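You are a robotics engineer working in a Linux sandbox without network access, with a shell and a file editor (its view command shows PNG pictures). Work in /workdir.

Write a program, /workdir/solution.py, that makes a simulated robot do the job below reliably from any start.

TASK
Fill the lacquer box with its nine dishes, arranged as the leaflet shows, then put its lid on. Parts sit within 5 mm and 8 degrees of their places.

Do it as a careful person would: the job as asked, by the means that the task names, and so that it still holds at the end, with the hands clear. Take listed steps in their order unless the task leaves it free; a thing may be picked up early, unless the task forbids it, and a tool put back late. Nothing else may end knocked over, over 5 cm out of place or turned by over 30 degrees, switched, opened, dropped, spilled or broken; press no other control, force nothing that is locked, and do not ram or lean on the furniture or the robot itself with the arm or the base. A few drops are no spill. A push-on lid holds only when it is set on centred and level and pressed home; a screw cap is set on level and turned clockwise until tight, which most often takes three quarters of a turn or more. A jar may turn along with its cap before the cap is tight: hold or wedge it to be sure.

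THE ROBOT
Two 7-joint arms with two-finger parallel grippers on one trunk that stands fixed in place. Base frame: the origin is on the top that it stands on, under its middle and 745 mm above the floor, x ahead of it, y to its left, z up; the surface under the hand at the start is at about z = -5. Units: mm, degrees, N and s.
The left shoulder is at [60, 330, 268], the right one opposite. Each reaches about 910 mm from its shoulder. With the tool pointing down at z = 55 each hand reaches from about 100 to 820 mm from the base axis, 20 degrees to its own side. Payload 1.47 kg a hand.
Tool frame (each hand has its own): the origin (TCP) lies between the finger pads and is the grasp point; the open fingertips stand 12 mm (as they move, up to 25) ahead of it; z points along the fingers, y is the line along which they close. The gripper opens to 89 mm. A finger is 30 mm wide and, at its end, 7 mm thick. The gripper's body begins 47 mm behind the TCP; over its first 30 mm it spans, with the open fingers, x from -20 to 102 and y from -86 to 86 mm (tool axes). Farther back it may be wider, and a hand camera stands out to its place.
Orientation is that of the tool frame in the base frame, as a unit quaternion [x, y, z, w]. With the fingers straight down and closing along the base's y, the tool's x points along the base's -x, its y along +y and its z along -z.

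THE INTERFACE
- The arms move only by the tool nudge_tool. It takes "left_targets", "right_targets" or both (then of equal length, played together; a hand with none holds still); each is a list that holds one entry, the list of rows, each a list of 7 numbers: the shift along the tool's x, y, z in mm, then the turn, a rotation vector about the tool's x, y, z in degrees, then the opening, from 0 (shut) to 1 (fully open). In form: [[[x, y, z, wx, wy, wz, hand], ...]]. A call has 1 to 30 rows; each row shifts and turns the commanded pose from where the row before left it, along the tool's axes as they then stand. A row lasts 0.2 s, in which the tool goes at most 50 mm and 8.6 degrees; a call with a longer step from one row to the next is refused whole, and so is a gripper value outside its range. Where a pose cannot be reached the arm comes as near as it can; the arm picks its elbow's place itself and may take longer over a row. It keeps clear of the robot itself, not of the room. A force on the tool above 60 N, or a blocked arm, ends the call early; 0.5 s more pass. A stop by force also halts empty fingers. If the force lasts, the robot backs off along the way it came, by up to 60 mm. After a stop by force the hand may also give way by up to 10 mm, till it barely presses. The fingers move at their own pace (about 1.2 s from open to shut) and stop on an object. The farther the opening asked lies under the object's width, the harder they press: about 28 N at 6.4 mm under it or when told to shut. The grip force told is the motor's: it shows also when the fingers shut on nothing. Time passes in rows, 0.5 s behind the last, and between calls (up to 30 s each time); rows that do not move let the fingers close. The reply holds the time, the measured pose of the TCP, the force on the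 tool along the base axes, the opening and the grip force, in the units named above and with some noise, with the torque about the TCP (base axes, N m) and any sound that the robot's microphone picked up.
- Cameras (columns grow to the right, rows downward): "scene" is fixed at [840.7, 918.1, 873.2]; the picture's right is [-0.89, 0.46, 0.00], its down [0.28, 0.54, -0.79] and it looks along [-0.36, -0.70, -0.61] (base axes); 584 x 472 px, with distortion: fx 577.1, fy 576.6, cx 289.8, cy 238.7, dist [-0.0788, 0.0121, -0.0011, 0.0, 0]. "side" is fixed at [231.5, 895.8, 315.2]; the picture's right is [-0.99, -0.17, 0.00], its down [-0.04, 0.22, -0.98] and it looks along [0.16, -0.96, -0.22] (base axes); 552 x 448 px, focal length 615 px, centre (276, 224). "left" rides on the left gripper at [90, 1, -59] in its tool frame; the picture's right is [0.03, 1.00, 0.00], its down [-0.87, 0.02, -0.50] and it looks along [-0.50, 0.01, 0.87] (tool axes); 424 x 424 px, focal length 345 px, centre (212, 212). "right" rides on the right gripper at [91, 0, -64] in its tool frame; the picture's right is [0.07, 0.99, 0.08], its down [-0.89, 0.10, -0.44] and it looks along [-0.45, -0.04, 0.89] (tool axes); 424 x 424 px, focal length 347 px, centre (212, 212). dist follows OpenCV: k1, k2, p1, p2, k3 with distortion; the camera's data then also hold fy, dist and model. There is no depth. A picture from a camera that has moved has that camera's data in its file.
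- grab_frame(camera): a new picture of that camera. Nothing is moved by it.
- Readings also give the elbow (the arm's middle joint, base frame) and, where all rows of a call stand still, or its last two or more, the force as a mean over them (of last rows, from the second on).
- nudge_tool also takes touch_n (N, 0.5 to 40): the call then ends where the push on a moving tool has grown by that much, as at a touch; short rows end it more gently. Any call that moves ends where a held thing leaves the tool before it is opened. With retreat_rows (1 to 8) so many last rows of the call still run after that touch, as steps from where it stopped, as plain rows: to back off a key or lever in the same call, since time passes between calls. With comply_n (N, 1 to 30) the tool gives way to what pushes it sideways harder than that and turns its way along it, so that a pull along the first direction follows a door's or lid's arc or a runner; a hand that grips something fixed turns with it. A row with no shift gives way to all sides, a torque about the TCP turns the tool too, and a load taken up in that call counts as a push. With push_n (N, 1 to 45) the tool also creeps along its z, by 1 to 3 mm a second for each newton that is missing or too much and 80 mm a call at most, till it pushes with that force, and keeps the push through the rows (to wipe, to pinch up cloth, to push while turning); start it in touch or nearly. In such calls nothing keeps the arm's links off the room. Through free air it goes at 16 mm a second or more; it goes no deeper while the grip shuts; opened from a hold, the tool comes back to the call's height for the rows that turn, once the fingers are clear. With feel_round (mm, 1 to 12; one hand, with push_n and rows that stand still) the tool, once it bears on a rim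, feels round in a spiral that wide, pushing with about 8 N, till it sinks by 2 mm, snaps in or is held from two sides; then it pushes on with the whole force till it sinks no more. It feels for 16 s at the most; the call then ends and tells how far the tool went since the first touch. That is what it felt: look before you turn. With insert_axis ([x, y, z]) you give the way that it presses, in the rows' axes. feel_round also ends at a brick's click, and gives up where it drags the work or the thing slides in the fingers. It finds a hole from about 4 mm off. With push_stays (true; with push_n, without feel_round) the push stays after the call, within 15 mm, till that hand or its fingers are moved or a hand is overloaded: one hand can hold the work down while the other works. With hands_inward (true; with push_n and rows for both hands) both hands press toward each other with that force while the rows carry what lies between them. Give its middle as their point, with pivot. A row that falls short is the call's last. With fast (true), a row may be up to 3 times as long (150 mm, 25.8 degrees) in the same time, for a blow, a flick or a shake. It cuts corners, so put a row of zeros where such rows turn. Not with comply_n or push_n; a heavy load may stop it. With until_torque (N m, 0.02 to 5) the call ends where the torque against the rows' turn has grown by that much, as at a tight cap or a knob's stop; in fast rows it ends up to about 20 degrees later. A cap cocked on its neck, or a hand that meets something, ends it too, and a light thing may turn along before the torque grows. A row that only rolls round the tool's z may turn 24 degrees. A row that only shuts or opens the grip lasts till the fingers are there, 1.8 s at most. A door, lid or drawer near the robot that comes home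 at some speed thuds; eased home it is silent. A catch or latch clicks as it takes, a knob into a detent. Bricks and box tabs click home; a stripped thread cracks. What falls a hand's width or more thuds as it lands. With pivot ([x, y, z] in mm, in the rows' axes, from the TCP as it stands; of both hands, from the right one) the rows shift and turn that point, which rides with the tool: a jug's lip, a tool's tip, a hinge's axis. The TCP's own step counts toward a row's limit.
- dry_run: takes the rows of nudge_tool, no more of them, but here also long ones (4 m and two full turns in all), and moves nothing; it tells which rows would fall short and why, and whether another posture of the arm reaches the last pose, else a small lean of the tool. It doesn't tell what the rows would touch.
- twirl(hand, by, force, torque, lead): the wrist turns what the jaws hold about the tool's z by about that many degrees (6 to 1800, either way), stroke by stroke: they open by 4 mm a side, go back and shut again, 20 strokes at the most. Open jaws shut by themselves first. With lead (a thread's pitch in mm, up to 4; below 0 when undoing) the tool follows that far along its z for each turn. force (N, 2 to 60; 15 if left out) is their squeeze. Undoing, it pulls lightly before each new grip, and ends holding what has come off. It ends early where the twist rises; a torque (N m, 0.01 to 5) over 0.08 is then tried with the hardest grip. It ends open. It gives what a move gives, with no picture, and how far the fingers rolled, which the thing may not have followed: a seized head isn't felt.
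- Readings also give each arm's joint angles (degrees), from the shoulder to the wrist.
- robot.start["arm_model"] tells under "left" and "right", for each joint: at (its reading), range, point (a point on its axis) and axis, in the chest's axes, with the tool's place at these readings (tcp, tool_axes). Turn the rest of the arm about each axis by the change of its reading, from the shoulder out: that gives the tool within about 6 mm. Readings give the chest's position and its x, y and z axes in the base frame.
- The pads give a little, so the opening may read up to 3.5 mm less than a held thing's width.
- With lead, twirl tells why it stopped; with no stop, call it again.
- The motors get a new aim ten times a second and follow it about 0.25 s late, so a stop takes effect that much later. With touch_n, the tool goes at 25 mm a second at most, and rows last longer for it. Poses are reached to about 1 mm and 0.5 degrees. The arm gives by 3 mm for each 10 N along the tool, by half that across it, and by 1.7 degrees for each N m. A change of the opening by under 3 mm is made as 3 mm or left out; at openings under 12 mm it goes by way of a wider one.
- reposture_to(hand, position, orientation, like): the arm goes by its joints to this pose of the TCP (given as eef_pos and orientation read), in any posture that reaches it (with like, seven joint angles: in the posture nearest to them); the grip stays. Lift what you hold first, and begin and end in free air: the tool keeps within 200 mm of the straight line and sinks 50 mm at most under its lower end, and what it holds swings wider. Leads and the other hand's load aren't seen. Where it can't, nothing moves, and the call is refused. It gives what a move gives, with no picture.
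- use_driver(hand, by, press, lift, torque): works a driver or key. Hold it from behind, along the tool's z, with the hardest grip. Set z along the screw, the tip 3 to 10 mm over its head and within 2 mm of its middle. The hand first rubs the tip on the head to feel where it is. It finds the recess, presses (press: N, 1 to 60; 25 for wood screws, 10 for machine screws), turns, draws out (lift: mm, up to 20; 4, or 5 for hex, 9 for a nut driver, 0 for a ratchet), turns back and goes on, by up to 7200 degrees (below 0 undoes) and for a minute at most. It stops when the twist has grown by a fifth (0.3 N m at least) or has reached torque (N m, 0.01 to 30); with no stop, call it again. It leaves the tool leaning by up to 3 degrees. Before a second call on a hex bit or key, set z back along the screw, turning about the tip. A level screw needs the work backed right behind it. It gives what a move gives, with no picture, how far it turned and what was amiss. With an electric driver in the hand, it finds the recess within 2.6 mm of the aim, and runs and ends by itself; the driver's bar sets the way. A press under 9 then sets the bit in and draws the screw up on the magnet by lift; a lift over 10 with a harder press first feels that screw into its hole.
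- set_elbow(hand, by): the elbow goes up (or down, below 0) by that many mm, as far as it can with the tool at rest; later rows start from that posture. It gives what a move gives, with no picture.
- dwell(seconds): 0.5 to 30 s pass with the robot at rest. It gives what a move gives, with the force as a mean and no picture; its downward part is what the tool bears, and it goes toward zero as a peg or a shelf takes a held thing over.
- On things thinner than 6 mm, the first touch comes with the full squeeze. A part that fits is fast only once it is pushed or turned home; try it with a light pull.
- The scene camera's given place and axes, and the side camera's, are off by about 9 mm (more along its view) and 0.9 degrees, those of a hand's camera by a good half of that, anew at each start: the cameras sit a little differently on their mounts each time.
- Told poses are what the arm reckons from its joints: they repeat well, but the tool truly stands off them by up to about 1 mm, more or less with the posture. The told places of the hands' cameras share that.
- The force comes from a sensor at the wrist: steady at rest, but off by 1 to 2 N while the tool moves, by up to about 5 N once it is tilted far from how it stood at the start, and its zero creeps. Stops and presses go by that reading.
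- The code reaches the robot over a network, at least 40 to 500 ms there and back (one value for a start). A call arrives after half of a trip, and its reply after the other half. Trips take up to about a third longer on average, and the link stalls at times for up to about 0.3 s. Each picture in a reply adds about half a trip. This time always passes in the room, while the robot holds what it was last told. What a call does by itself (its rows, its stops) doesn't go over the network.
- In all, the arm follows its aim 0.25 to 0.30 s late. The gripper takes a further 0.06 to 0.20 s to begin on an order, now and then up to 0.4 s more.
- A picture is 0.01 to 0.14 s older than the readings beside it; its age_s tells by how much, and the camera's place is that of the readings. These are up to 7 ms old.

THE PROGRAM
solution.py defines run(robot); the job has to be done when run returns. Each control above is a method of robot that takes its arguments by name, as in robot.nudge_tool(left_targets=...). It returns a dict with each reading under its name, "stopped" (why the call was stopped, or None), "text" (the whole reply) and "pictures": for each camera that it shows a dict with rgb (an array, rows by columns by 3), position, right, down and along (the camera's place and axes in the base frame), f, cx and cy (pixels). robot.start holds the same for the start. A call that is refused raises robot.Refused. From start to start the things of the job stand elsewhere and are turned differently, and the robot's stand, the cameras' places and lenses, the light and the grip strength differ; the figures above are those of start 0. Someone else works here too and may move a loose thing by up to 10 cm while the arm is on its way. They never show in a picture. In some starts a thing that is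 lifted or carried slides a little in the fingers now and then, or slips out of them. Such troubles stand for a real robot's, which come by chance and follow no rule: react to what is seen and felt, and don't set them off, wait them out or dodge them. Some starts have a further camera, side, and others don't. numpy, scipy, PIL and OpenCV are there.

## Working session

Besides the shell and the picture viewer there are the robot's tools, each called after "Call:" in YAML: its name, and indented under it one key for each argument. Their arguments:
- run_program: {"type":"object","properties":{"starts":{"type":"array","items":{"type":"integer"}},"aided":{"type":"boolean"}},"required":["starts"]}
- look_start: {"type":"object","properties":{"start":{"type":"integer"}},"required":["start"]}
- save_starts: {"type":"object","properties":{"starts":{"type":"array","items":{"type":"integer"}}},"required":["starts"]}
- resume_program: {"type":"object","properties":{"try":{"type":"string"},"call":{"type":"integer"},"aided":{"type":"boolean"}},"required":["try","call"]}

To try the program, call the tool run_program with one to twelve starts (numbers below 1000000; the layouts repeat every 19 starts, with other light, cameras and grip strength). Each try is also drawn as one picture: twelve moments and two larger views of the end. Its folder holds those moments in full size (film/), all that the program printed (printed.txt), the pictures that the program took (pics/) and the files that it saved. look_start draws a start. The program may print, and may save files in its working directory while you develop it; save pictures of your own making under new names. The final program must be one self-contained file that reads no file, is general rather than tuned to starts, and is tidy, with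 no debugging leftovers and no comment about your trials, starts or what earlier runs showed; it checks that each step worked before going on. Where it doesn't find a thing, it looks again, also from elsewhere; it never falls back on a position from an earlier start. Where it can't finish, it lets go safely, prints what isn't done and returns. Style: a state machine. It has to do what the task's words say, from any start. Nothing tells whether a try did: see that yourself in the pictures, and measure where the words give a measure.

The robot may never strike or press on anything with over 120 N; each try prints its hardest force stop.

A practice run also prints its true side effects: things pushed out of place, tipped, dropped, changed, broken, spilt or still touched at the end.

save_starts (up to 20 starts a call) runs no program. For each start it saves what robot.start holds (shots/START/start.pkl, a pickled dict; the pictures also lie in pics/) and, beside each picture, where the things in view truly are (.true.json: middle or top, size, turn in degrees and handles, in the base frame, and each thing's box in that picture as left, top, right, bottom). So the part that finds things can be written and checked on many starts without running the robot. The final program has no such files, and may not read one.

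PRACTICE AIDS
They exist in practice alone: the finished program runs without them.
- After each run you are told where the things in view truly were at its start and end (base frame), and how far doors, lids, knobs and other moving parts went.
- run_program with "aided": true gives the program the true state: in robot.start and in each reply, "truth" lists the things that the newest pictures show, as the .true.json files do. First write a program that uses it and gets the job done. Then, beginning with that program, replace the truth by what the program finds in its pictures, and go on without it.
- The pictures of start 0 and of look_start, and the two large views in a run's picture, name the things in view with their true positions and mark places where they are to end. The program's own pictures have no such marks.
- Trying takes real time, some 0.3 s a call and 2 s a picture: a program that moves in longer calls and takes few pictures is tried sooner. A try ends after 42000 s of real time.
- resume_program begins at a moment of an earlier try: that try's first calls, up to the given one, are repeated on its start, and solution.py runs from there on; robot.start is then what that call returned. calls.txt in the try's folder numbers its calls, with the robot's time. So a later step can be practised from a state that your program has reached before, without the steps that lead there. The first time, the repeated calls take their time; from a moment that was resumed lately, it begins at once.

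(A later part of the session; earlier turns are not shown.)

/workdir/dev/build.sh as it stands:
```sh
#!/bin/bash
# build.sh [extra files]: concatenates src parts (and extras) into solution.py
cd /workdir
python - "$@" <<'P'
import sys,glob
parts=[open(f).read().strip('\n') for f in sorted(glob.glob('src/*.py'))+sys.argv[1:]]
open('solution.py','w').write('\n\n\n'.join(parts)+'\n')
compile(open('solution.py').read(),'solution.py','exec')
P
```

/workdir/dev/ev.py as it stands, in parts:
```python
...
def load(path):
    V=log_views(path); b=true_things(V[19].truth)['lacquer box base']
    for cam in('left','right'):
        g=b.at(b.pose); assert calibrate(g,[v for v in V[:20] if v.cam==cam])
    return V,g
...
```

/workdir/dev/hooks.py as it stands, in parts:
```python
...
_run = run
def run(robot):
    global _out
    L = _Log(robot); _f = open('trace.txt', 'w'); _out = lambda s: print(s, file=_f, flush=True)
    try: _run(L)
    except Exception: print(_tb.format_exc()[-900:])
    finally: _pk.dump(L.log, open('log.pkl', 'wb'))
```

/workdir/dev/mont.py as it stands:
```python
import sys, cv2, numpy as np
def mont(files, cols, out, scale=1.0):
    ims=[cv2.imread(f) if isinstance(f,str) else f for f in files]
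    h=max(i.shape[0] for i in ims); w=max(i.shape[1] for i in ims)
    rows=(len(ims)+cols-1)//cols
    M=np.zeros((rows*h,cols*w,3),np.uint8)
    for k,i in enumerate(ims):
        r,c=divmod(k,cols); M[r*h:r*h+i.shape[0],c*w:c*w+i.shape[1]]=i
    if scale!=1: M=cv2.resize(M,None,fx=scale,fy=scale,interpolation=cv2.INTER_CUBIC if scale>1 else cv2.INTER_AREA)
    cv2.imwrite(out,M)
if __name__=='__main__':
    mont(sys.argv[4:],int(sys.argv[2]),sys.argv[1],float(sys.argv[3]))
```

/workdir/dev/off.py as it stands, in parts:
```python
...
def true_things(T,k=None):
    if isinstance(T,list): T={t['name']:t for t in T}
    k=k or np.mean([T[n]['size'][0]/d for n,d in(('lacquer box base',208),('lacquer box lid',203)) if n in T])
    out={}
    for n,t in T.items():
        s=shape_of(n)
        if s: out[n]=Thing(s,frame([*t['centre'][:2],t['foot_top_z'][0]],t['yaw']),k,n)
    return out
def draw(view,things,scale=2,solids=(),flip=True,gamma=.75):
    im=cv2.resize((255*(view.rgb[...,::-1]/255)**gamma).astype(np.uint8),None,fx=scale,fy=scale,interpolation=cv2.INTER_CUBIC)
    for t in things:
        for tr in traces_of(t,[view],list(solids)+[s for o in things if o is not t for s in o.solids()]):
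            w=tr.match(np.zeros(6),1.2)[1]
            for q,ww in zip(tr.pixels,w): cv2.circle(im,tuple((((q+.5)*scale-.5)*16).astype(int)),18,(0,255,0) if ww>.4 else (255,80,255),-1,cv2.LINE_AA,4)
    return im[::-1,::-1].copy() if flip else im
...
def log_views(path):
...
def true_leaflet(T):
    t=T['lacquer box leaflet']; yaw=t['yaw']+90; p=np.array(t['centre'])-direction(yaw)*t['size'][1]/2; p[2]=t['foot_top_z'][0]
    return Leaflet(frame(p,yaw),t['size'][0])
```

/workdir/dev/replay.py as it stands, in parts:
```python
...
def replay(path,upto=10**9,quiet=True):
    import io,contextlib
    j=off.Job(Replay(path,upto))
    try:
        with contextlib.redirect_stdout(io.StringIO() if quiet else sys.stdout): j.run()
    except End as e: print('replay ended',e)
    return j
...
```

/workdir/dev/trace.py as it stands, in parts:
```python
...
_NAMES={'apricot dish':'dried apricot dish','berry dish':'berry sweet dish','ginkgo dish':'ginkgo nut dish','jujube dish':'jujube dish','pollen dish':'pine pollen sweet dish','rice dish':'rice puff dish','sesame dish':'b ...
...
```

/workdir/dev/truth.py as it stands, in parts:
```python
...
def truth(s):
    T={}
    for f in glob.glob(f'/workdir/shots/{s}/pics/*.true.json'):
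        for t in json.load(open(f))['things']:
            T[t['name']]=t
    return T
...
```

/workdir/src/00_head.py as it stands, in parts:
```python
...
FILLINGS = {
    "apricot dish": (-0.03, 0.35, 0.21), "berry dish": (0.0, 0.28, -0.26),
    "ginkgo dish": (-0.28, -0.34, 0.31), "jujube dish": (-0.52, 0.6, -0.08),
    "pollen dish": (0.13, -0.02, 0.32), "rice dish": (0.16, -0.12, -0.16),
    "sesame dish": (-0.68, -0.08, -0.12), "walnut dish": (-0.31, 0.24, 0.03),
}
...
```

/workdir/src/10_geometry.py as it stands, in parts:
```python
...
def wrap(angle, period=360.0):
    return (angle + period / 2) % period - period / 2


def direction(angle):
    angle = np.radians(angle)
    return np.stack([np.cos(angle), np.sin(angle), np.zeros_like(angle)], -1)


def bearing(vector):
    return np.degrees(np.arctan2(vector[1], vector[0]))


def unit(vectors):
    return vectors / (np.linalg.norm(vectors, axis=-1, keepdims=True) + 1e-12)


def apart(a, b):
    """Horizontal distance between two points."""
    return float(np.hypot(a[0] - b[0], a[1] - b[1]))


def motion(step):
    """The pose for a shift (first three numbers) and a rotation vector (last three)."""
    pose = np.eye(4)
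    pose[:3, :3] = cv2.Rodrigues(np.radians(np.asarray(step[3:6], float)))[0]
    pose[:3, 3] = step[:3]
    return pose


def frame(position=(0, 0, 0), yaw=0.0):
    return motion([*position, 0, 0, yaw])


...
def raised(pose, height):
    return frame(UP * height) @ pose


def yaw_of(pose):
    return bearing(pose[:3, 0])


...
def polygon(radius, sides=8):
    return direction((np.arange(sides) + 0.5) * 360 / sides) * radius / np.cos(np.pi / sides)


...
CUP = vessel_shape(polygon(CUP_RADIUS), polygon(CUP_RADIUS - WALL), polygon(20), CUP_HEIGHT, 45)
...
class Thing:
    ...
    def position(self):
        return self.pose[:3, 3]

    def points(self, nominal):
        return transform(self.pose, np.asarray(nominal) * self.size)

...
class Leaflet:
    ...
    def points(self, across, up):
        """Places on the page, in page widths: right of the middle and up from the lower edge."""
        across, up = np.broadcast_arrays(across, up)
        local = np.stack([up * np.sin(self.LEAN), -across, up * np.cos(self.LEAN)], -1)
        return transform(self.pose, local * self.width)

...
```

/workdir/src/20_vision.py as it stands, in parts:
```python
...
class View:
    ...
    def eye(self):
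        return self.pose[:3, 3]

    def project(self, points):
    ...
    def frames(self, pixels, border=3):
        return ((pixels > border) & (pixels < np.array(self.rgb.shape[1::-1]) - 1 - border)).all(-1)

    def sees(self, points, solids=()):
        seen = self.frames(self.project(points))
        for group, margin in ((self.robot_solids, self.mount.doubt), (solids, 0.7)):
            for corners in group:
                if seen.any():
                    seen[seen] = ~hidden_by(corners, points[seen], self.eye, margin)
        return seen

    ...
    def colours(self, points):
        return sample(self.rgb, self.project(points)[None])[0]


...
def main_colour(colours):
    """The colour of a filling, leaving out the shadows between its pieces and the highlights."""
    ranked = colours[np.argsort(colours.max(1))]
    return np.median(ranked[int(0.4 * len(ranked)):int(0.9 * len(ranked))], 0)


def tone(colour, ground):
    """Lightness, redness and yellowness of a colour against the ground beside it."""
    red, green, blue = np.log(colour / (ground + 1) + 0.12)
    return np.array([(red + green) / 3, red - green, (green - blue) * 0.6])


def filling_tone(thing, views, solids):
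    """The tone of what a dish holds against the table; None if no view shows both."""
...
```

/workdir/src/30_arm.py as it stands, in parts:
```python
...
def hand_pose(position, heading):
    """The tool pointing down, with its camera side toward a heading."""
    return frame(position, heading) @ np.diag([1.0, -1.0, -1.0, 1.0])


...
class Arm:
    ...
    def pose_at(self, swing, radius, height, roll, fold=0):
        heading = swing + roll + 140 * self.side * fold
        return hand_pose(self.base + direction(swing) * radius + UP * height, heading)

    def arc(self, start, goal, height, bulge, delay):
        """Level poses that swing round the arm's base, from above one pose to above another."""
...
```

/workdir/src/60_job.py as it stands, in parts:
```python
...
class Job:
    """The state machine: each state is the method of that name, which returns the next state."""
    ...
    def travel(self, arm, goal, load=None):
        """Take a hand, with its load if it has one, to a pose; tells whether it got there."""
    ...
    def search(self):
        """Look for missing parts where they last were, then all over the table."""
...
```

```bash
cd /workdir/dev; cat > t.py <<'E'
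from off import *
ims=[cv2.resize(cv2.imread(f'/workdir/shots/{s}/pics/000_scene.png'),None,fx=1.6,fy=1.6,interpolation=cv2.INTER_CUBIC) for s in (2,7)]
print([i.shape for i in ims])
h=min(i.shape[0] for i in ims)
cv2.imwrite('/workdir/view/a.png',np.hstack([i[:h] for i in ims]))
for s in range(19):
    T=true_things(truth(s)); out=[]
    for n,t in T.items():
        p=t.position
        for nm,b in(('L',(60,330)),('R',(60,-330)),('M',(0,0))):
            r=apart(p,b)
            if r<(215 if nm!='M' else 175): out.append(f"{n.split()[-2][:4]}({p[0]:.0f},{p[1]:.0f}) {nm}{r:.0f} rel{wrap(yaw_of(t.pose)-bearing(p[:2]-b),180):.0f}")
    print(s,'box',T['lacquer box base'].position[:2].astype(int),'lid',T['lacquer box lid'].position[:2].astype(int),' | '.join(out))
E
python t.py
```

```text
[(755, 934, 3), (755, 934, 3)]
0 box [337 -26] lid [546 302] swee(144,171) L180 rel28 | waln(197,-267) R151 rel82
1 box [412  49] lid [669 461] swee(200,-220) R178 rel2 | nut(120,-37) M126 rel-11
2 box [312 219] lid [221 681] apri(120,66) M137 rel4 | swee(-13,483) L170 rel-47 | swee(114,210) L132 rel-63 | waln(187,392) L141 rel83
3 box [349 -18] lid [385 420] juju(242,227) L209 rel-5 | puff(114,64) M131 rel-62 | swee(148,-73) M165 rel10 | swee(229,-203) R211 rel39 | swee(81,198) L134 rel22
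4 box [417 -75] lid [465 388] juju(231,-283) R177 rel58
5 box [ 468 -101] lid [460 346] swee(251,275) L199 rel-43 | nut(205,-423) R172 rel-33
6 box [298  14] lid [550 367] juju(243,229) L209 rel-52 | puff(259,328) L199 rel-68 | apri(258,-353) R199 rel-68
7 box [343  59] lid [505 430] juju(144,166) L184 rel81 | puff(42,143) L188 rel-25 | puff(42,143) M149 rel-14 | nut(77,-210) R121 rel74 | swee(164,-183) R180 rel-88 | nut(153,56) M163 rel-32
8 box [362 -60] lid [293 357] juju(25,212) L123 rel7 | nut(141,68) M157 rel49 | apri(114,-74) M136 rel63 | nut(168,-156) R205 rel50
9 box [281 -47] lid [479 313] puff(217,-335) R157 rel34 | apri(270,299) L212 rel-36
10 box [314  21] lid [587 372] 
11 box [ 346 -111] lid [574 314] nut(199,-404) R157 rel-6 | swee(146,194) L161 rel-56
12 box [469 -79] lid [514 292] swee(259,-362) R202 rel63
13 box [402 -23] lid [506 326] 
14 box [270 -25] lid [692 295] swee(217,215) L195 rel-1 | nut(225,-207) R206 rel79
15 box [317 121] lid [725 183] nut(133,87) M159 rel-14 | swee(166,-177) R186 rel49 | nut(78,158) L173 rel-9
16 box [400 -18] lid [504 373] puff(234,-358) R176 rel-76 | nut(222,252) L180 rel-9
17 box [464  84] lid [614 484] juju(128,-38) M134 rel-32 | swee(259,338) L199 rel8
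18 box [ 431 -124] lid [481 362] puff(197,-450) R182 rel49 | swee(175,163) L203 rel62
```

View /workdir/view/a.png

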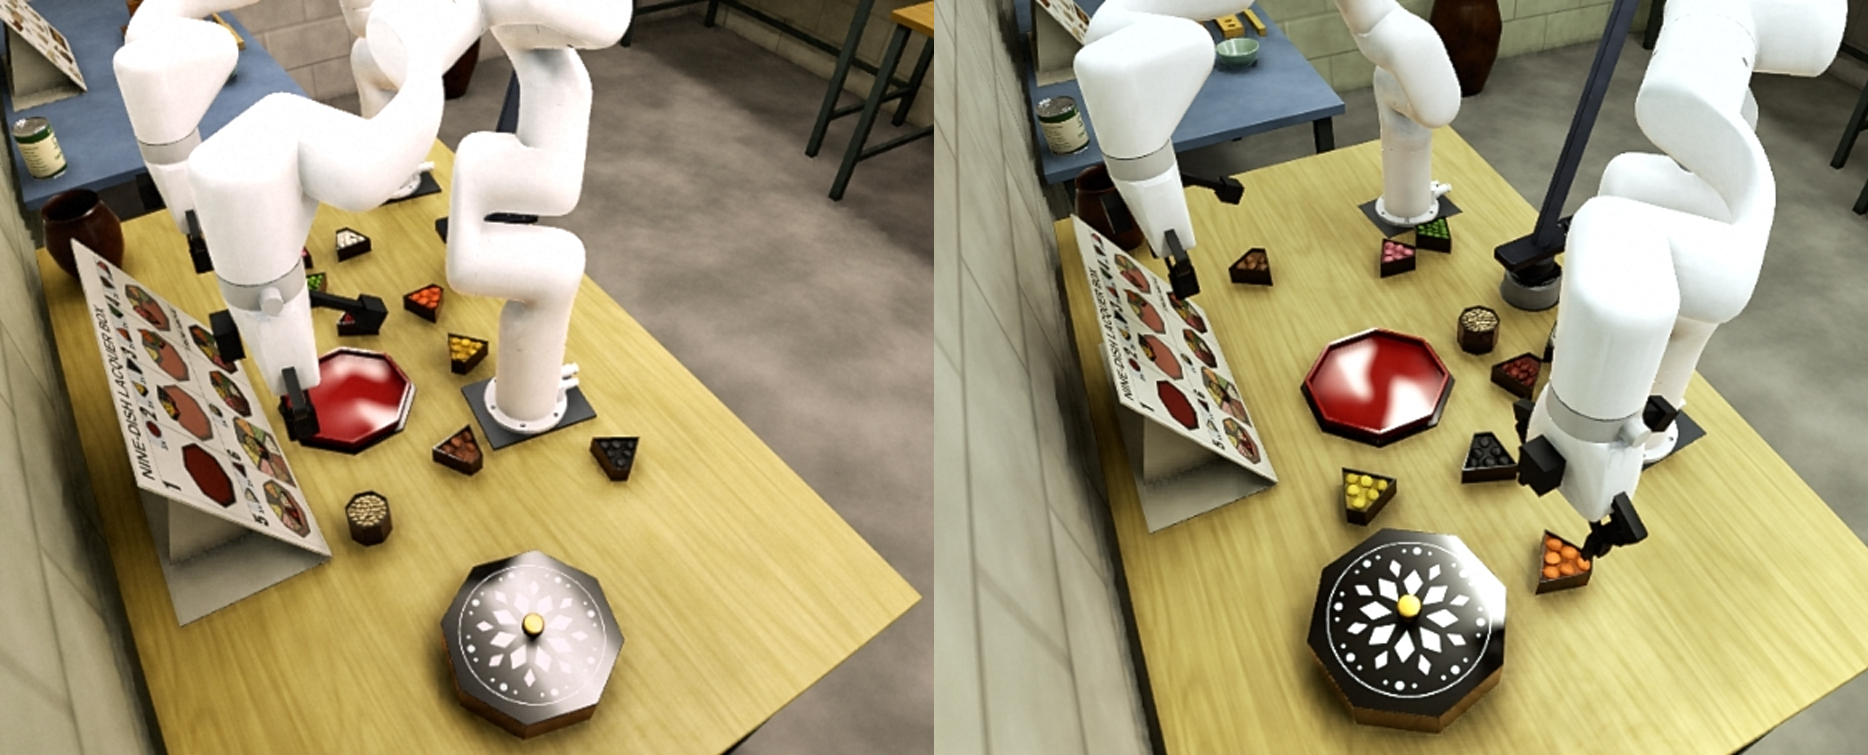

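```bash
cd /workdir/dev; cat > gen3.py <<'E'
from off import *
C=[]
for s in range(19):
    T=true_things(truth(s))
    for n,t in T.items():
        p=t.position
        if min(apart(p,(60,330)),apart(p,(60,-330)))<190 or apart(p,(0,0))<170: C.append((s,n.split()[-2][:4],int(p[0]),int(p[1]),int(yaw_of(t.pose)),t.shape is CUP))
open('exp3.py','w').write('CASES='+repr(C)+'''
def run(robot):
    import pickle,time
    job=Job(robot); rig=job.rig; out=[]
    def dry(arm,poses):
        rows=arm.rows(poses,1e4,360)
        try: return robot.dry_run(**{f"{arm.name}_targets":[rows]})["text"]
        except robot.Refused as e: return 'REF '+str(e)
    for arm in rig.arms:
        other=rig.other(arm)
        job.travel(other,other.pose_at(70*other.side,260,330,-90*other.side))
        job.travel(arm,arm.pose_at(-25*arm.side,350,200,0))
        t0=time.time()
        for c in CASES:
            s,n,x,y,yaw,cup=c
            if apart((x,y),arm.base)>800: continue
            for h in (90,-90):
                for lean in (0,15,-15,30,-30):
                    g=hand_pose([x,y,52 if cup else 34],yaw+h)@motion([0,0,0,0,lean,0])
                    flat=hand_pose([x,y,120],yaw+h)
                    b=min([(60,330),(60,-330),(0,0)],key=lambda b:apart(b,(x,y)))
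                    outw=unit(np.array([x-b[0]+(60 if apart(b,arm.base)>1 else 0),y-b[1],0.]))
                    door=frame(outw*130)@flat
                    path=arm.arc(arm.tool,door,140,0,1); path=path[::-1][::1+len(path)//20][::-1]
                    path+=[frame(outw*130)@raised(g,60),raised(g,50),g]
                    out.append((c,arm.name,h,lean,len(path),dry(arm,path),g))
        print(arm.name,len(out),time.time()-t0,robot.dwell(seconds=.5)['time'])
        for b in ((0,0),tuple(other.base[:2])):
            for az in (-90,-45,0,45,90):
                for h in (0,90,180,-90):
                    far=hand_pose(np.r_[b,40]+direction(float(az))*240,az+h)
                    if not 230<apart(far[:3,3],arm.base)<720: continue
                    path=arm.arc(arm.tool,far,140,0,1); path=path[::-1][::1+len(path)//8][::-1]
                    n=len(path); path+=[hand_pose(np.r_[b,40]+direction(float(az))*r,az+h) for r in range(240,30,-10)]
                    out.append((('probe',b,az),arm.name,h,0,n,dry(arm,path),None))
    pickle.dump(out,open('dry.pkl','wb'))
''')
print(len(C))
E
python gen3.py; cd ..; dev/build.sh dev/exp3.py
```

```text
31
```

Call:
run_program:
  starts: [10]
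  aided: true

```text
start 10: the program ran to its end; ended at 140 s after 666 calls; force stops 0; side effects: none; picture: runs/014_start10/film.png
truly, at the start (base frame, mm): lacquer box base middle [314.0, 21.0, 4.0], turned 67.0 degrees; jujube dish middle [434.0, -80.0, 9.0], turned -7.0 degrees; rice puff dish middle [311.0, -195.0, 9.0], turned -122.0 degrees; ginkgo nut dish middle [508.0, 153.0, 9.0], turned -17.0 degrees; dried apricot dish middle [375.0, -319.0, 9.0], turned -113.0 degrees; black sesame sweet dish middle [385.0, 289.0, 9.0], turned -59.0 degrees; pine pollen sweet dish middle [197.0, -140.0, 9.0], turned 140.0 degrees; berry sweet dish middle [465.0, -236.0, 9.0], turned -58.0 degrees; walnut dish middle [367.0, 153.0, 9.0], turned 22.0 degrees; pine nut cup middle [368.0, 383.0, 16.0], turned -62.0 degrees; lacquer box lid middle [587.0, 372.0, 32.0], turned 146.0 degrees; lacquer box leaflet middle [684.0, -45.0, 137.0], turned -102.0 degrees
truly, at the end (base frame, mm): lacquer box base middle [314.0, 21.0, 4.0], turned 67.0 degrees; jujube dish middle [434.0, -80.0, 9.0], turned -7.0 degrees; rice puff dish middle [311.0, -195.0, 9.0], turned -122.0 degrees; ginkgo nut dish middle [508.0, 153.0, 9.0], turned -17.0 degrees; dried apricot dish middle [375.0, -319.0, 9.0], turned -113.0 degrees; black sesame sweet dish middle [385.0, 289.0, 9.0], turned -59.0 degrees; pine pollen sweet dish middle [197.0, -140.0, 9.0], turned 140.0 degrees; berry sweet dish middle [465.0, -236.0, 9.0], turned -58.0 degrees; walnut dish middle [367.0, 153.0, 9.0], turned 22.0 degrees; pine nut cup middle [368.0, 383.0, 16.0], turned -62.0 degrees; lacquer box lid middle [587.0, 372.0, 32.0], turned 146.0 degrees; lacquer box leaflet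 middle [684.0, -45.0, 137.0], turned -102.0 degrees
left 310 134.1895010471344 66.7
right 634 118.02310872077942 136.0
```

```bash
cd /workdir/dev; cat > t.py <<'E'
import pickle,re,collections
O=pickle.load(open('/workdir/runs/014_start10/dry.pkl','rb'))
seen=collections.Counter(); ex={}
for o in O:
    k=re.sub(r'[-\d.]+','N',o[5]); k=re.sub(r'(N(, | and ))+N','N',k); seen[k]+=1; ex[k]=o[5]
for k,c in seen.most_common(14): print(c,ex[k][:400])
E
python t.py
```

```text
281 every row is in reach
36 right hand would fall short: row 19, 20 (row 19: the arm would meet the other arm; short by 14.0 mm and 0.0 degrees; no clear posture reaches the last pose from here; it does with the tool turned by [8.0, 12.0, 4.0] degrees about the base axes)
25 left hand would fall short: row 15, 16 (row 15: the arm would meet the other arm; short by 105.0 mm and 0.0 degrees; no clear posture reaches the last pose from here; it does with the tool turned by [4.0, -15.0, 0.0] degrees about the base axes)
25 left hand would fall short: row 12, 13, 14, 15, 16, 17, 18, 19 (row 12: the arm is stretched; short by 47.0 mm and 3.0 degrees; no clear posture reaches the last pose from here; it does with the tool turned by [-12.0, 8.0, -5.0] degrees about the base axes)
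25 right hand would fall short: row 18, 19 (row 18: the arm would meet the robot's body; short by 75.0 mm and 0.0 degrees; no clear posture reaches the last pose from here; it does with the tool turned by [-12.0, 8.0, -5.0] degrees about the base axes)
25 right hand would fall short: row 19 (row 19: the arm would meet the robot's body; short by 19.0 mm and 0.0 degrees; another posture of the arm reaches the last pose)
24 left hand would fall short: row 15 (row 15: the arm would meet the robot's body; short by 4.0 mm and 4.0 degrees; another posture of the arm reaches the last pose)
23 right hand would fall short: row 15, 16, 17, 18, 19, 20, 21, 22, 23, 24, 25, 26, 27, 28, 29 (row 15: the arm would meet the other arm; short by 10.0 mm and 0.0 degrees; no clear posture reaches the last pose from here)
22 left hand would fall short: row 13, 14, 15, 16, 17, 18, 19, 20, 21, 22, 23, 24, 25, 26, 27 (row 13: the arm would meet the other arm; short by 8.0 mm and 0.0 degrees; no clear posture reaches the last pose from here)
22 left hand would fall short: row 12, 13, 14, 15, 16, 17, 18, 19 (row 12: the arm is stretched; short by 47.0 mm and 3.0 degrees; no clear posture reaches the last pose from here)
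21 right hand would fall short: row 19, 20 (row 19: the arm would meet the other arm; short by 14.0 mm and 0.0 degrees; another posture of the arm reaches the last pose)
18 left hand would fall short: row 19, 20, 21, 22, 23, 24, 25, 26 (row 19: the arm would meet the robot's body; short by 4.0 mm and 0.0 degrees; no clear posture reaches the last pose from here)
14 left hand would fall short: row 21, 22 (row 21: joint 4, 7 at its end (1 is at the shoulder); short by 77.0 mm and 0.0 degrees; another posture of the arm reaches the last pose)
14 left hand would fall short: row 15, 16 (row 15: joint 4 at its end (1 is at the shoulder); short by 109.0 mm and 0.0 degrees; no clear posture reaches the last pose from here; it does with the tool turned by [12.0, -5.0, 7.0] degrees about the base axes)
```

```bash
cd /workdir/dev; cat > t.py <<'E'
import pickle,re,collections
O=pickle.load(open('/workdir/runs/014_start10/dry.pkl','rb'))
def code(o):
    t=o[5]
    if 'every row' in t: return '#'
    if 'REF' in t: return '?'
    rows=[int(x) for x in re.search(r'row ([\d, ]+) \(',t)[1].split(',')]
    if o[4] not in rows: return '+'
    if 'another posture' in t: return 'p'
    if 'it does with' in t: return '-'
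    return '.'
R=collections.OrderedDict()
for o in O:
    if o[0][0]=='probe': continue
    R.setdefault(o[0],{}).setdefault((o[1],o[2]),{})[o[3]]=code(o)
for c,d in R.items(): print(f'{str(c[:5]):34}',' '.join(f"{k[0][0]}:"+''.join(v[l] for l in(-30,-15,0,15,30)) for k,v in d.items()))
R=collections.OrderedDict()
for o in O:
    if o[0][0]!='probe': continue
    m=re.search(r'\(row (\d+): (.*?); short by ([\d.]+)',o[5])
    R.setdefault((o[1],tuple(map(int,o[0][1])),o[0][2]),[]).append(f"h{o[2]}:"+(f"{240-10*(int(m[1])-1-o[4])+float(m[3]):.0f}{m[2][-4:]}" if m else 'free'))
for k,v in R.items(): print(k,*v)
E
python t.py
```

```text
(0, 'swee', 144, 171, -34)         l:ppp## l:###pp r:---## r:##---
(0, 'waln', 197, -267, -73)        l:##--. l:.---+ r:##p-- r:..--#
(1, 'swee', 200, -220, 40)         l:#p-## l:#+-p# r:#ppp# r:#ppp#
(1, 'nut', 120, -37, 152)          l:p#### l:####p r:pp### r:####p
(2, 'apri', 120, 66, 33)           l:pp### l:####+ r:p#### r:####p
(2, 'swee', -13, 483, -111)        l:pp### l:##ppp
(2, 'swee', 114, 210, -129)        l:##p-- l:.---# r:#+--- r:..--#
(2, 'waln', 187, 392, -71)         l:##p-- l:..--# r:.--.. r:.....
(3, 'puff', 114, 64, -33)          l:##### l:-#### r:##### r:-####
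(3, 'swee', 148, -73, -16)         l:####p l:p#### r:####+ r:p####
(3, 'swee', 81, 198, 121)          l:p---- l:----+ r:#---- r:----#
(4, 'juju', 231, -283, -107)       l:+##-- l:--##+ r:##pp- r:-pp##
(5, 'nut', 205, -423, -66)         l:--... l:..--- r:###pp r:pp###
(7, 'juju', 144, 166, 18)          l:--p## l:###p- r:---## r:##---
(7, 'puff', 42, 143, 59)           l:pp+++ l:ppppp r:ppp++ r:+pppp
(7, 'nut', 77, -210, 156)          l:..--# l:#---- r:..--# r:##p--
(7, 'swee', 164, -183, -33)        l:##--- l:.--## r:##pp- r:.-p##
(7, 'nut', 153, 56, 168)           l:##### l:##### r:##### r:#####
(8, 'juju', 25, 212, 80)           l:..... l:..... r:..... r:.....
(8, 'nut', 141, 68, -105)          l:##### l:##### r:##### r:#####
(8, 'apri', 114, -74, 29)          l:-#### l:##### r:-###+ r:p####
(9, 'puff', 217, -335, 32)         l:----. l:.---- r:--p## r:##p--
(11, 'nut', 199, -404, -34)        l:+-... l:..--+ r:#---- r:----#
(11, 'swee', 146, 194, 66)         l:-pp## l:##pp- r:---## r:##---
(15, 'nut', 133, 87, 19)           l:pp### l:####p r:-p### r:###p-
(15, 'swee', 166, -177, 104)       l:--p## l:##p-- r:-pp## r:##pp-
(15, 'nut', 78, 158, 87)           l:+#### l:####+ r:#+-+# r:#+-++
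(16, 'puff', 234, -358, 95)        l:.--+- l:-+--. r:---## r:##pp-
(16, 'nut', 222, 252, 145)         l:##### l:##### r:#-##- r:-#p-#
(17, 'juju', 128, -38, 131)        l:+#### l:####+ r:##### r:####p
(18, 'puff', 197, -450, 8)         l:..... l:...-- r:pp### r:##pp-
('left', (0, 0), -90) h0:337 arm h90:331 arm h180:334 arm h-90:328 arm
('left', (0, 0), -45) h0:261 arm h90:114body h180:124body h-90:114body
('left', (0, 0), 0) h0:69body h90:114body h180:121body h-90:114body
('left', (60, -330), 0) h0:180 arm h90:190 arm h180:190 arm h-90:180 arm
('left', (60, -330), 45) h0:184 arm h90:184 arm h180:184 arm h-90:184 arm
('left', (60, -330), 90) h0:189 arm h90:188 arm h180:188 arm h-90:188 arm
('right', (0, 0), 0) h0:75body h90:113body h180:121body h-90:113body
('right', (0, 0), 45) h0:259 arm h90:116body h180:125body h-90:115body
('right', (0, 0), 90) h0:335 arm h90:332 arm h180:336 arm h-90:338 arm
('right', (59, 329), -90) h0:319der) h90:186 arm h180:186 arm h-90:186 arm
('right', (59, 329), -45) h0:184 arm h90:200 arm h180:197 arm h-90:185 arm
('right', (59, 329), 0) h0:180 arm h90:180 arm h180:185body h-90:190 arm
```

```bash
cd /workdir/dev; cat > calls.py <<'E'
import pickle,numpy as np,sys,re
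np.set_printoptions(precision=0,suppress=True,linewidth=200)
def show(run,a,b):
    L=pickle.load(open(f'/workdir/runs/{run}/log.pkl','rb'))
    for i in range(a,min(b,len(L))):
        n,k,r=L[i]
        if isinstance(r,str): print(i,n,r[:200]); continue
        if n=='dry_run': print(i,n,r['text'][:200]); continue
        if n in('grab_frame','dwell'): print(i,n,k); continue
        arm=[x for x in('left','right') if f'{x}_targets' in k or k.get('hand')==x][0]
        print(i,n[:5],arm[0],len(k.get(f'{arm}_targets',[[]])[0]),np.array(r[f'{arm}_eef_pos']),np.array(r[f'{arm}_joint angles']),'g',r[f'{arm}_finger_gap'],np.array(r[f'{arm}_contact_force']),(r['stopped'] or '')[:70], *re.findall(r'\(row \d+: (.*?);',r['text']))
show(sys.argv[1],int(sys.argv[2]),int(sys.argv[3]))
E
python calls.py 013_start39 42 56; python calls.py 013_start43 150 156; python calls.py 013_start40 80 90
cat > t.py <<'E'
from replay import *
j=replay('013_start38',138)
F=off._FITS[-1]; t,V,S,_=F
print(off.filling_tone(t,V,S),FILLINGS['apricot dish'])
cv2.imwrite('/workdir/view/a.png',draw(V[0],[t],1))
E
python t.py
```

```text
42 repos l 0 [322.  25. 189.] [ 56. -12.  -0. 138. -19.  52. -91.] g 88.9 [-0.  0.  0.] 
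43 grab_frame {'camera': 'left'}
44 nudge l 29 [213. 514. 329.] [ -2. -57. -27. 137. -22.  96. -60.] g 88.9 [ 0. -0.  0.] 
45 repos l 0 [214. 514. 330.] [-51. -48.   0. 139.   0.  89. -91.] g 88.9 [-0.  0.  0.] 
46 nudge r 30 [461. -34. 328.] [146. -18. -98.  95. -18.  83. 106.] g 88.9 [ 0. -0. -0.] 
47 nudge r 10 [399.  94. 317.] [175. -45. -90.  82. -46.  97. 153.] g 88.9 [ 0.  0. -0.]  joint 1 at its end (1 is at the shoulder)
48 nudge r 6 [400.  94. 298.] [175. -47. -90.  84. -48.  97. 154.] g 88.9 [-0. -0. -1.]  joint 1 at its end (1 is at the shoulder)
49 nudge r 8 [415.  97. 293.] [175. -47. -92.  83. -47.  94. 172.] g 88.9 [ 0. -0. -0.]  joint 1 at its end (1 is at the shoulder)
50 nudge r 6 [415.  97. 285.] [175. -50. -90.  84. -50.  95. 174.] g 88.9 [ 0. -0. -0.]  joint 1, 7 at its end (1 is at the shoulder)
51 nudge r 11 [384.  86. 224.] [175. -51. -91.  96. -58.  95. 142.] g 88.9 [-0.  0. -0.]  joint 1 at its end (1 is at the shoulder)
52 nudge r 6 [384.  88. 193.] [175. -53. -92.  99. -60.  91. 144.] g 88.9 [-0.  0. -0.]  joint 1 at its end (1 is at the shoulder)
53 nudge r 13 [423.  92. 192.] [ 176.  -37. -112.   98.  -36.   71.  175.] g 88.9 [ 1.  0. -1.]  joint 1, 7 at its end (1 is at the shoulder)
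54 nudge r 6 [423.  91. 192.] [ 175.  -37. -112.   98.  -36.   71.  176.] g 88.9 [ 0. -0. -0.]  joint 1, 7 at its end (1 is at the shoulder)
55 nudge r 14 [372.  75. 161.] [175. -50. -94. 109. -69.  89. 133.] g 88.9 [-1. -0. -1.] 
150 nudge r 3 [254. 283.  32.] [  58.   49.   19.   80.  -17.   54. -129.] g 68.0 [0. 0. 0.] 
151 nudge r 4 [254. 283.  77.] [  58.   45.   21.   79.  -16.   59. -130.] g 68.0 [ 0. -0.  0.] 
152 nudge r 23 [253. 283. 150.] [  57.   40.   22.   75.  -15.   68. -130.] g 88.8 [ 0. -0. -0.]  the arm would meet the other arm
153 reposture_to REFUSED it found no way there; nothing moved
154 nudge r 21 [254. 282. 150.] [  57.   40.   22.   75.  -15.   68. -130.] g 88.8 [0. 0. 0.]  the arm would meet the other arm
155 reposture_to REFUSED it found no way there; nothing moved
80 nudge r 12 [ 187. -602.  429.] [-78. -31.   8. 112.   4.  99. -77.] g 88.7 [-0. -0.  0.] 
81 grab_frame {'camera': 'right'}
82 nudge r 12 [ 186. -602.  430.] [-96. -33.  19. 111.  11. 100. -13.] g 88.7 [ 0. -0.  0.] 
83 repos r 0 [ 186. -602.  430.] [-63. -30.  -2. 111.  -1.  99.   1.] g 88.7 [ 0. -0.  0.] 
84 grab_frame {'camera': 'right'}
85 nudge r 12 [ 186. -602.  430.] [-80. -31.  10. 111.   5.  99.  66.] g 88.7 [ 0. -0.  0.] 
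86 repos r 0 [ 186. -602.  430.] [-64. -30.  -1. 112.  -0.  99.  72.] g 88.7 [0. 0. 0.] 
87 grab_frame {'camera': 'right'}
88 nudge r 12 [ 186. -602.  430.] [-80. -31.  10. 112.   5.  99. 138.] g 88.7 [-0.  0.  0.] 
89 repos r 0 [ 186. -602.  429.] [-65. -30.  -0. 112.  -0.  99. 144.] g 88.7 [ 0. -0.  0.] 
replay ended 139 nudge_tool
[0.01 0.33 0.83] (-0.03, 0.35, 0.21)
```

View /workdir/view/a.png

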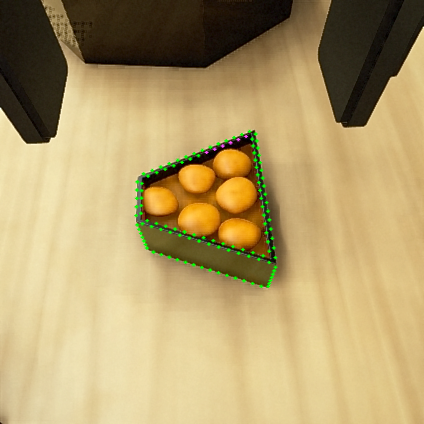

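```bash
cd /workdir/dev; cat > tonedata.py <<'E'
from off import *
exec(open('trace.py').read().split('\n')[1])
D=[]
for run in sorted(glob.glob('/workdir/runs/01[0-3]_*/log.pkl')+glob.glob('/workdir/runs/009_*/log.pkl')):
    run=run.split('/')[-2]; V=log_views(run)
    for vi,v in enumerate(V):
        if 'lacquer box base' not in v.truth: continue
        TT=true_things(v.truth); box=TT['lacquer box base']
        lf=true_leaflet(v.truth).solids() if 'lacquer box leaflet' in v.truth else []
        for n in FILLINGS:
            t=TT.get(_NAMES[n])
            if not t or t.position[2]>box.position[2]+12: continue
            if not v.frames(v.project(t.position)): continue
            solids=lf+[s for o in TT.values() if o is not t for s in o.solids()]
            filling=t.points(t.shape.filling)
            around=t.position*[1,1,0]+np.vstack([polygon(r,24) for r in(60,85,110,150)])
            i,o=v.sees(filling,solids),v.sees(around,[*solids,*t.solids()])
            if i.mean()>.7 and o.sum()>=10:
                D.append((run,vi,v.cam,n,apart(t.position,box.position)<100,np.linalg.norm(v.eye-t.position),main_colour(v.colours(filling[i])),main_colour(v.colours(around[o]))))
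pickle.dump(D,open('tones.pkl','wb')); print(len(D))
E
time python tonedata.py
cat > t.py <<'E'
from off import *
D=pickle.load(open('tones.pkl','rb'))
for n in FILLINGS:
    X=np.array([tone(d[6],d[7]) for d in D if d[3]==n]); m=np.linalg.norm(X-FILLINGS[n],axis=1)
    print(n,len(X),np.median(X,0),X.std(0),np.percentile(m,[50,90,99,100]))
for run in sorted({d[0] for d in D}):
    print(run,*[np.percentile([d[7][2]/d[7][1] for d in D if d[0]==run and d[2]==c] or [0],[5,50,95]) for c in('left','right')])
E
python t.py
```

```text
1181
apricot dish 182 [-0.02  0.34  0.35] [0.08 0.08 0.21] [0.21 0.44 0.62 0.63]
berry dish 141 [ 0.01  0.25 -0.18] [0.09 0.08 0.06] [0.12 0.18 0.25 0.69]
ginkgo dish 157 [-0.25 -0.38  0.32] [0.11 0.08 0.08] [0.13 0.21 0.47 0.8 ]
jujube dish 114 [-0.48  0.56 -0.02] [0.12 0.13 0.09] [0.15 0.25 0.81 0.97]
pollen dish 180 [ 0.13 -0.09  0.38] [0.07 0.08 0.11] [0.14 0.25 0.32 0.33]
rice dish 128 [ 0.17 -0.13 -0.13] [0.12 0.06 0.05] [0.1  0.13 0.16 1.15]
sesame dish 141 [-0.81 -0.12 -0.09] [0.12 0.04 0.05] [0.16 0.25 0.35 0.36]
walnut dish 138 [-0.31  0.15  0.08] [0.08 0.08 0.07] [0.14 0.2  0.27 0.32]
009_start13 [0.62 0.67 0.73] [0.62 0.68 0.72]
010_start32 [0.72 0.75 0.8 ] [0.7  0.73 0.78]
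011_start21 [0.59 0.63 0.66] [0.48 0.52 0.56]
011_start27 [0.72 0.75 0.77] [0.74 0.78 0.82]
011_start34 [0.76 0.79 0.87] [0.71 0.76 0.79]
012_start32 [0.71 0.75 0.8 ] [0.71 0.74 0.78]
013_start38 [0.62 0.68 0.74] [0.73 0.77 0.83]
013_start39 [0.78 0.82 0.84] [0.76 0.8  0.84]
013_start40 [0.81 0.85 0.89] [0.74 0.76 0.8 ]
013_start41 [0.55 0.63 0.65] [0.54 0.59 0.63]
013_start42 [0.68 0.71 0.74] [0.79 0.83 0.85]
013_start43 [0.79 0.85 0.88] [0.67 0.71 0.75]
013_start44 [0.65 0.68 0.76] [0.57 0.6  0.67]
013_start45 [0.62 0.71 0.74] [0.62 0.65 0.68]
real	0m15.017s
user	0m14.175s
sys	0m0.652s
```

```bash
cd /workdir/dev; cat > t.py <<'E'
from off import *
D=pickle.load(open('tones.pkl','rb')); names=list(FILLINGS); y=np.array([names.index(d[3]) for d in D])
C=np.array([d[6] for d in D]); G=np.array([d[7] for d in D])
def ev(X,tag,show=False):
    M=np.array([np.median(X[y==i],0) for i in range(8)]); d=cdist(X,M); own=d[np.arange(len(y)),y].copy(); d[np.arange(len(y)),y]=9
    r=own/d.min(1); sep=(cdist(M,M)+9*np.eye(8)).min()
    print(tag,'wrong',(r>1).sum(),'ratio',np.percentile(r,[50,90,98,99]),'own',np.percentile(own,[50,90,99]),'sep',round(sep,2))
    if show: print(M); print([(D[i][0][4:],D[i][1],D[i][3][:3],names[d[i].argmin()][:3],D[i][4]) for i in np.where(r>.9)[0]])
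for o in (.12,.3,.5,(.2,.2,.5),(.25,.25,.8)):
  for w in(.6,1):
    r,g,b=np.log((C/(G+1)+o)/(1+np.array(o))).T
    ev(np.c_[(r+g)/3,r-g,(g-b)*w],(o,w))
r,g,b=np.log(C/(G+1)+.12).T
for s in(.3,.4,.6):
    X=np.c_[(r+g)/3,r-g,s*np.tanh((g-b)*.8/s)]; ev(X,('tanh',s),s==.4)
E
python t.py
```

```text
(0.12, 0.6) wrong 21 ratio [0.27 0.64 0.97 1.31] own [0.12 0.23 0.46] sep 0.42
(0.12, 1) wrong 41 ratio [0.31 0.76 1.12 1.27] own [0.14 0.32 0.72] sep 0.42
(0.3, 0.6) wrong 20 ratio [0.26 0.62 0.94 1.43] own [0.09 0.18 0.31] sep 0.31
(0.3, 1) wrong 36 ratio [0.29 0.71 1.11 1.3 ] own [0.11 0.25 0.48] sep 0.33
(0.5, 0.6) wrong 20 ratio [0.26 0.6  0.96 1.44] own [0.08 0.15 0.23] sep 0.24
(0.5, 1) wrong 34 ratio [0.29 0.69 1.11 1.41] own [0.09 0.2  0.36] sep 0.25
((0.2, 0.2, 0.5), 0.6) wrong 21 ratio [0.25 0.58 0.96 1.4 ] own [0.1  0.19 0.29] sep 0.33
((0.2, 0.2, 0.5), 1) wrong 26 ratio [0.25 0.63 1.07 1.45] own [0.11 0.23 0.4 ] sep 0.36
((0.25, 0.25, 0.8), 0.6) wrong 23 ratio [0.26 0.58 0.98 1.38] own [0.09 0.17 0.28] sep 0.26
((0.25, 0.25, 0.8), 1) wrong 30 ratio [0.25 0.62 1.08 1.48] own [0.1  0.21 0.32] sep 0.31
('tanh', 0.3) wrong 16 ratio [0.22 0.52 0.88 1.33] own [0.1  0.2  0.33] sep 0.39
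('tanh', 0.4) wrong 15 ratio [0.23 0.55 0.9  1.31] own [0.1  0.21 0.35] sep 0.41
[[-0.02  0.34  0.33]
 [ 0.01  0.25 -0.22]
 [-0.25 -0.38  0.32]
 [-0.48  0.56 -0.03]
 [ 0.13 -0.09  0.34]
 [ 0.17 -0.13 -0.16]
 [-0.81 -0.12 -0.12]
 [-0.31  0.15  0.1 ]]
[('start13', 10, 'pol', 'wal', True), ('start13', 14, 'apr', 'juj', True), ('start13', 15, 'gin', 'ses', True), ('start13', 22, 'ber', 'juj', True), ('start13', 23, 'gin', 'ses', True), ('start13', 31, 'juj', 'ses', False), ('start13', 35, 'ric', 'ses', True), ('start13', 39, 'juj', 'ric', False), ('start27', 8, 'wal', 'juj', False), ('start27', 11, 'apr', 'wal', False), ('start34', 9, 'juj', 'ric', False), ('start34', 17, 'ses', 'wal', False), ('start40', 16, 'juj', 'ber', False), ('start41', 19, 'apr', 'ber', False), ('start42', 50, 'juj', 'wal', True), ('start43', 4, 'ses', 'wal', False), ('start43', 30, 'apr', 'wal', True), ('start43', 47, 'juj', 'wal', False), ('start45', 0, 'pol', 'apr', False), ('start45', 5, 'wal', 'juj', False), ('start45', 6, 'wal', 'juj', False), ('start45', 7, 'wal', 'juj', False), ('start45', 9, 'wal', 'juj', False), ('start45', 12, 'pol', 'apr', False)]
('tanh', 0.6) wrong 17 ratio [0.25 0.58 0.92 1.28] own [0.12 0.22 0.37] sep 0.42
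```

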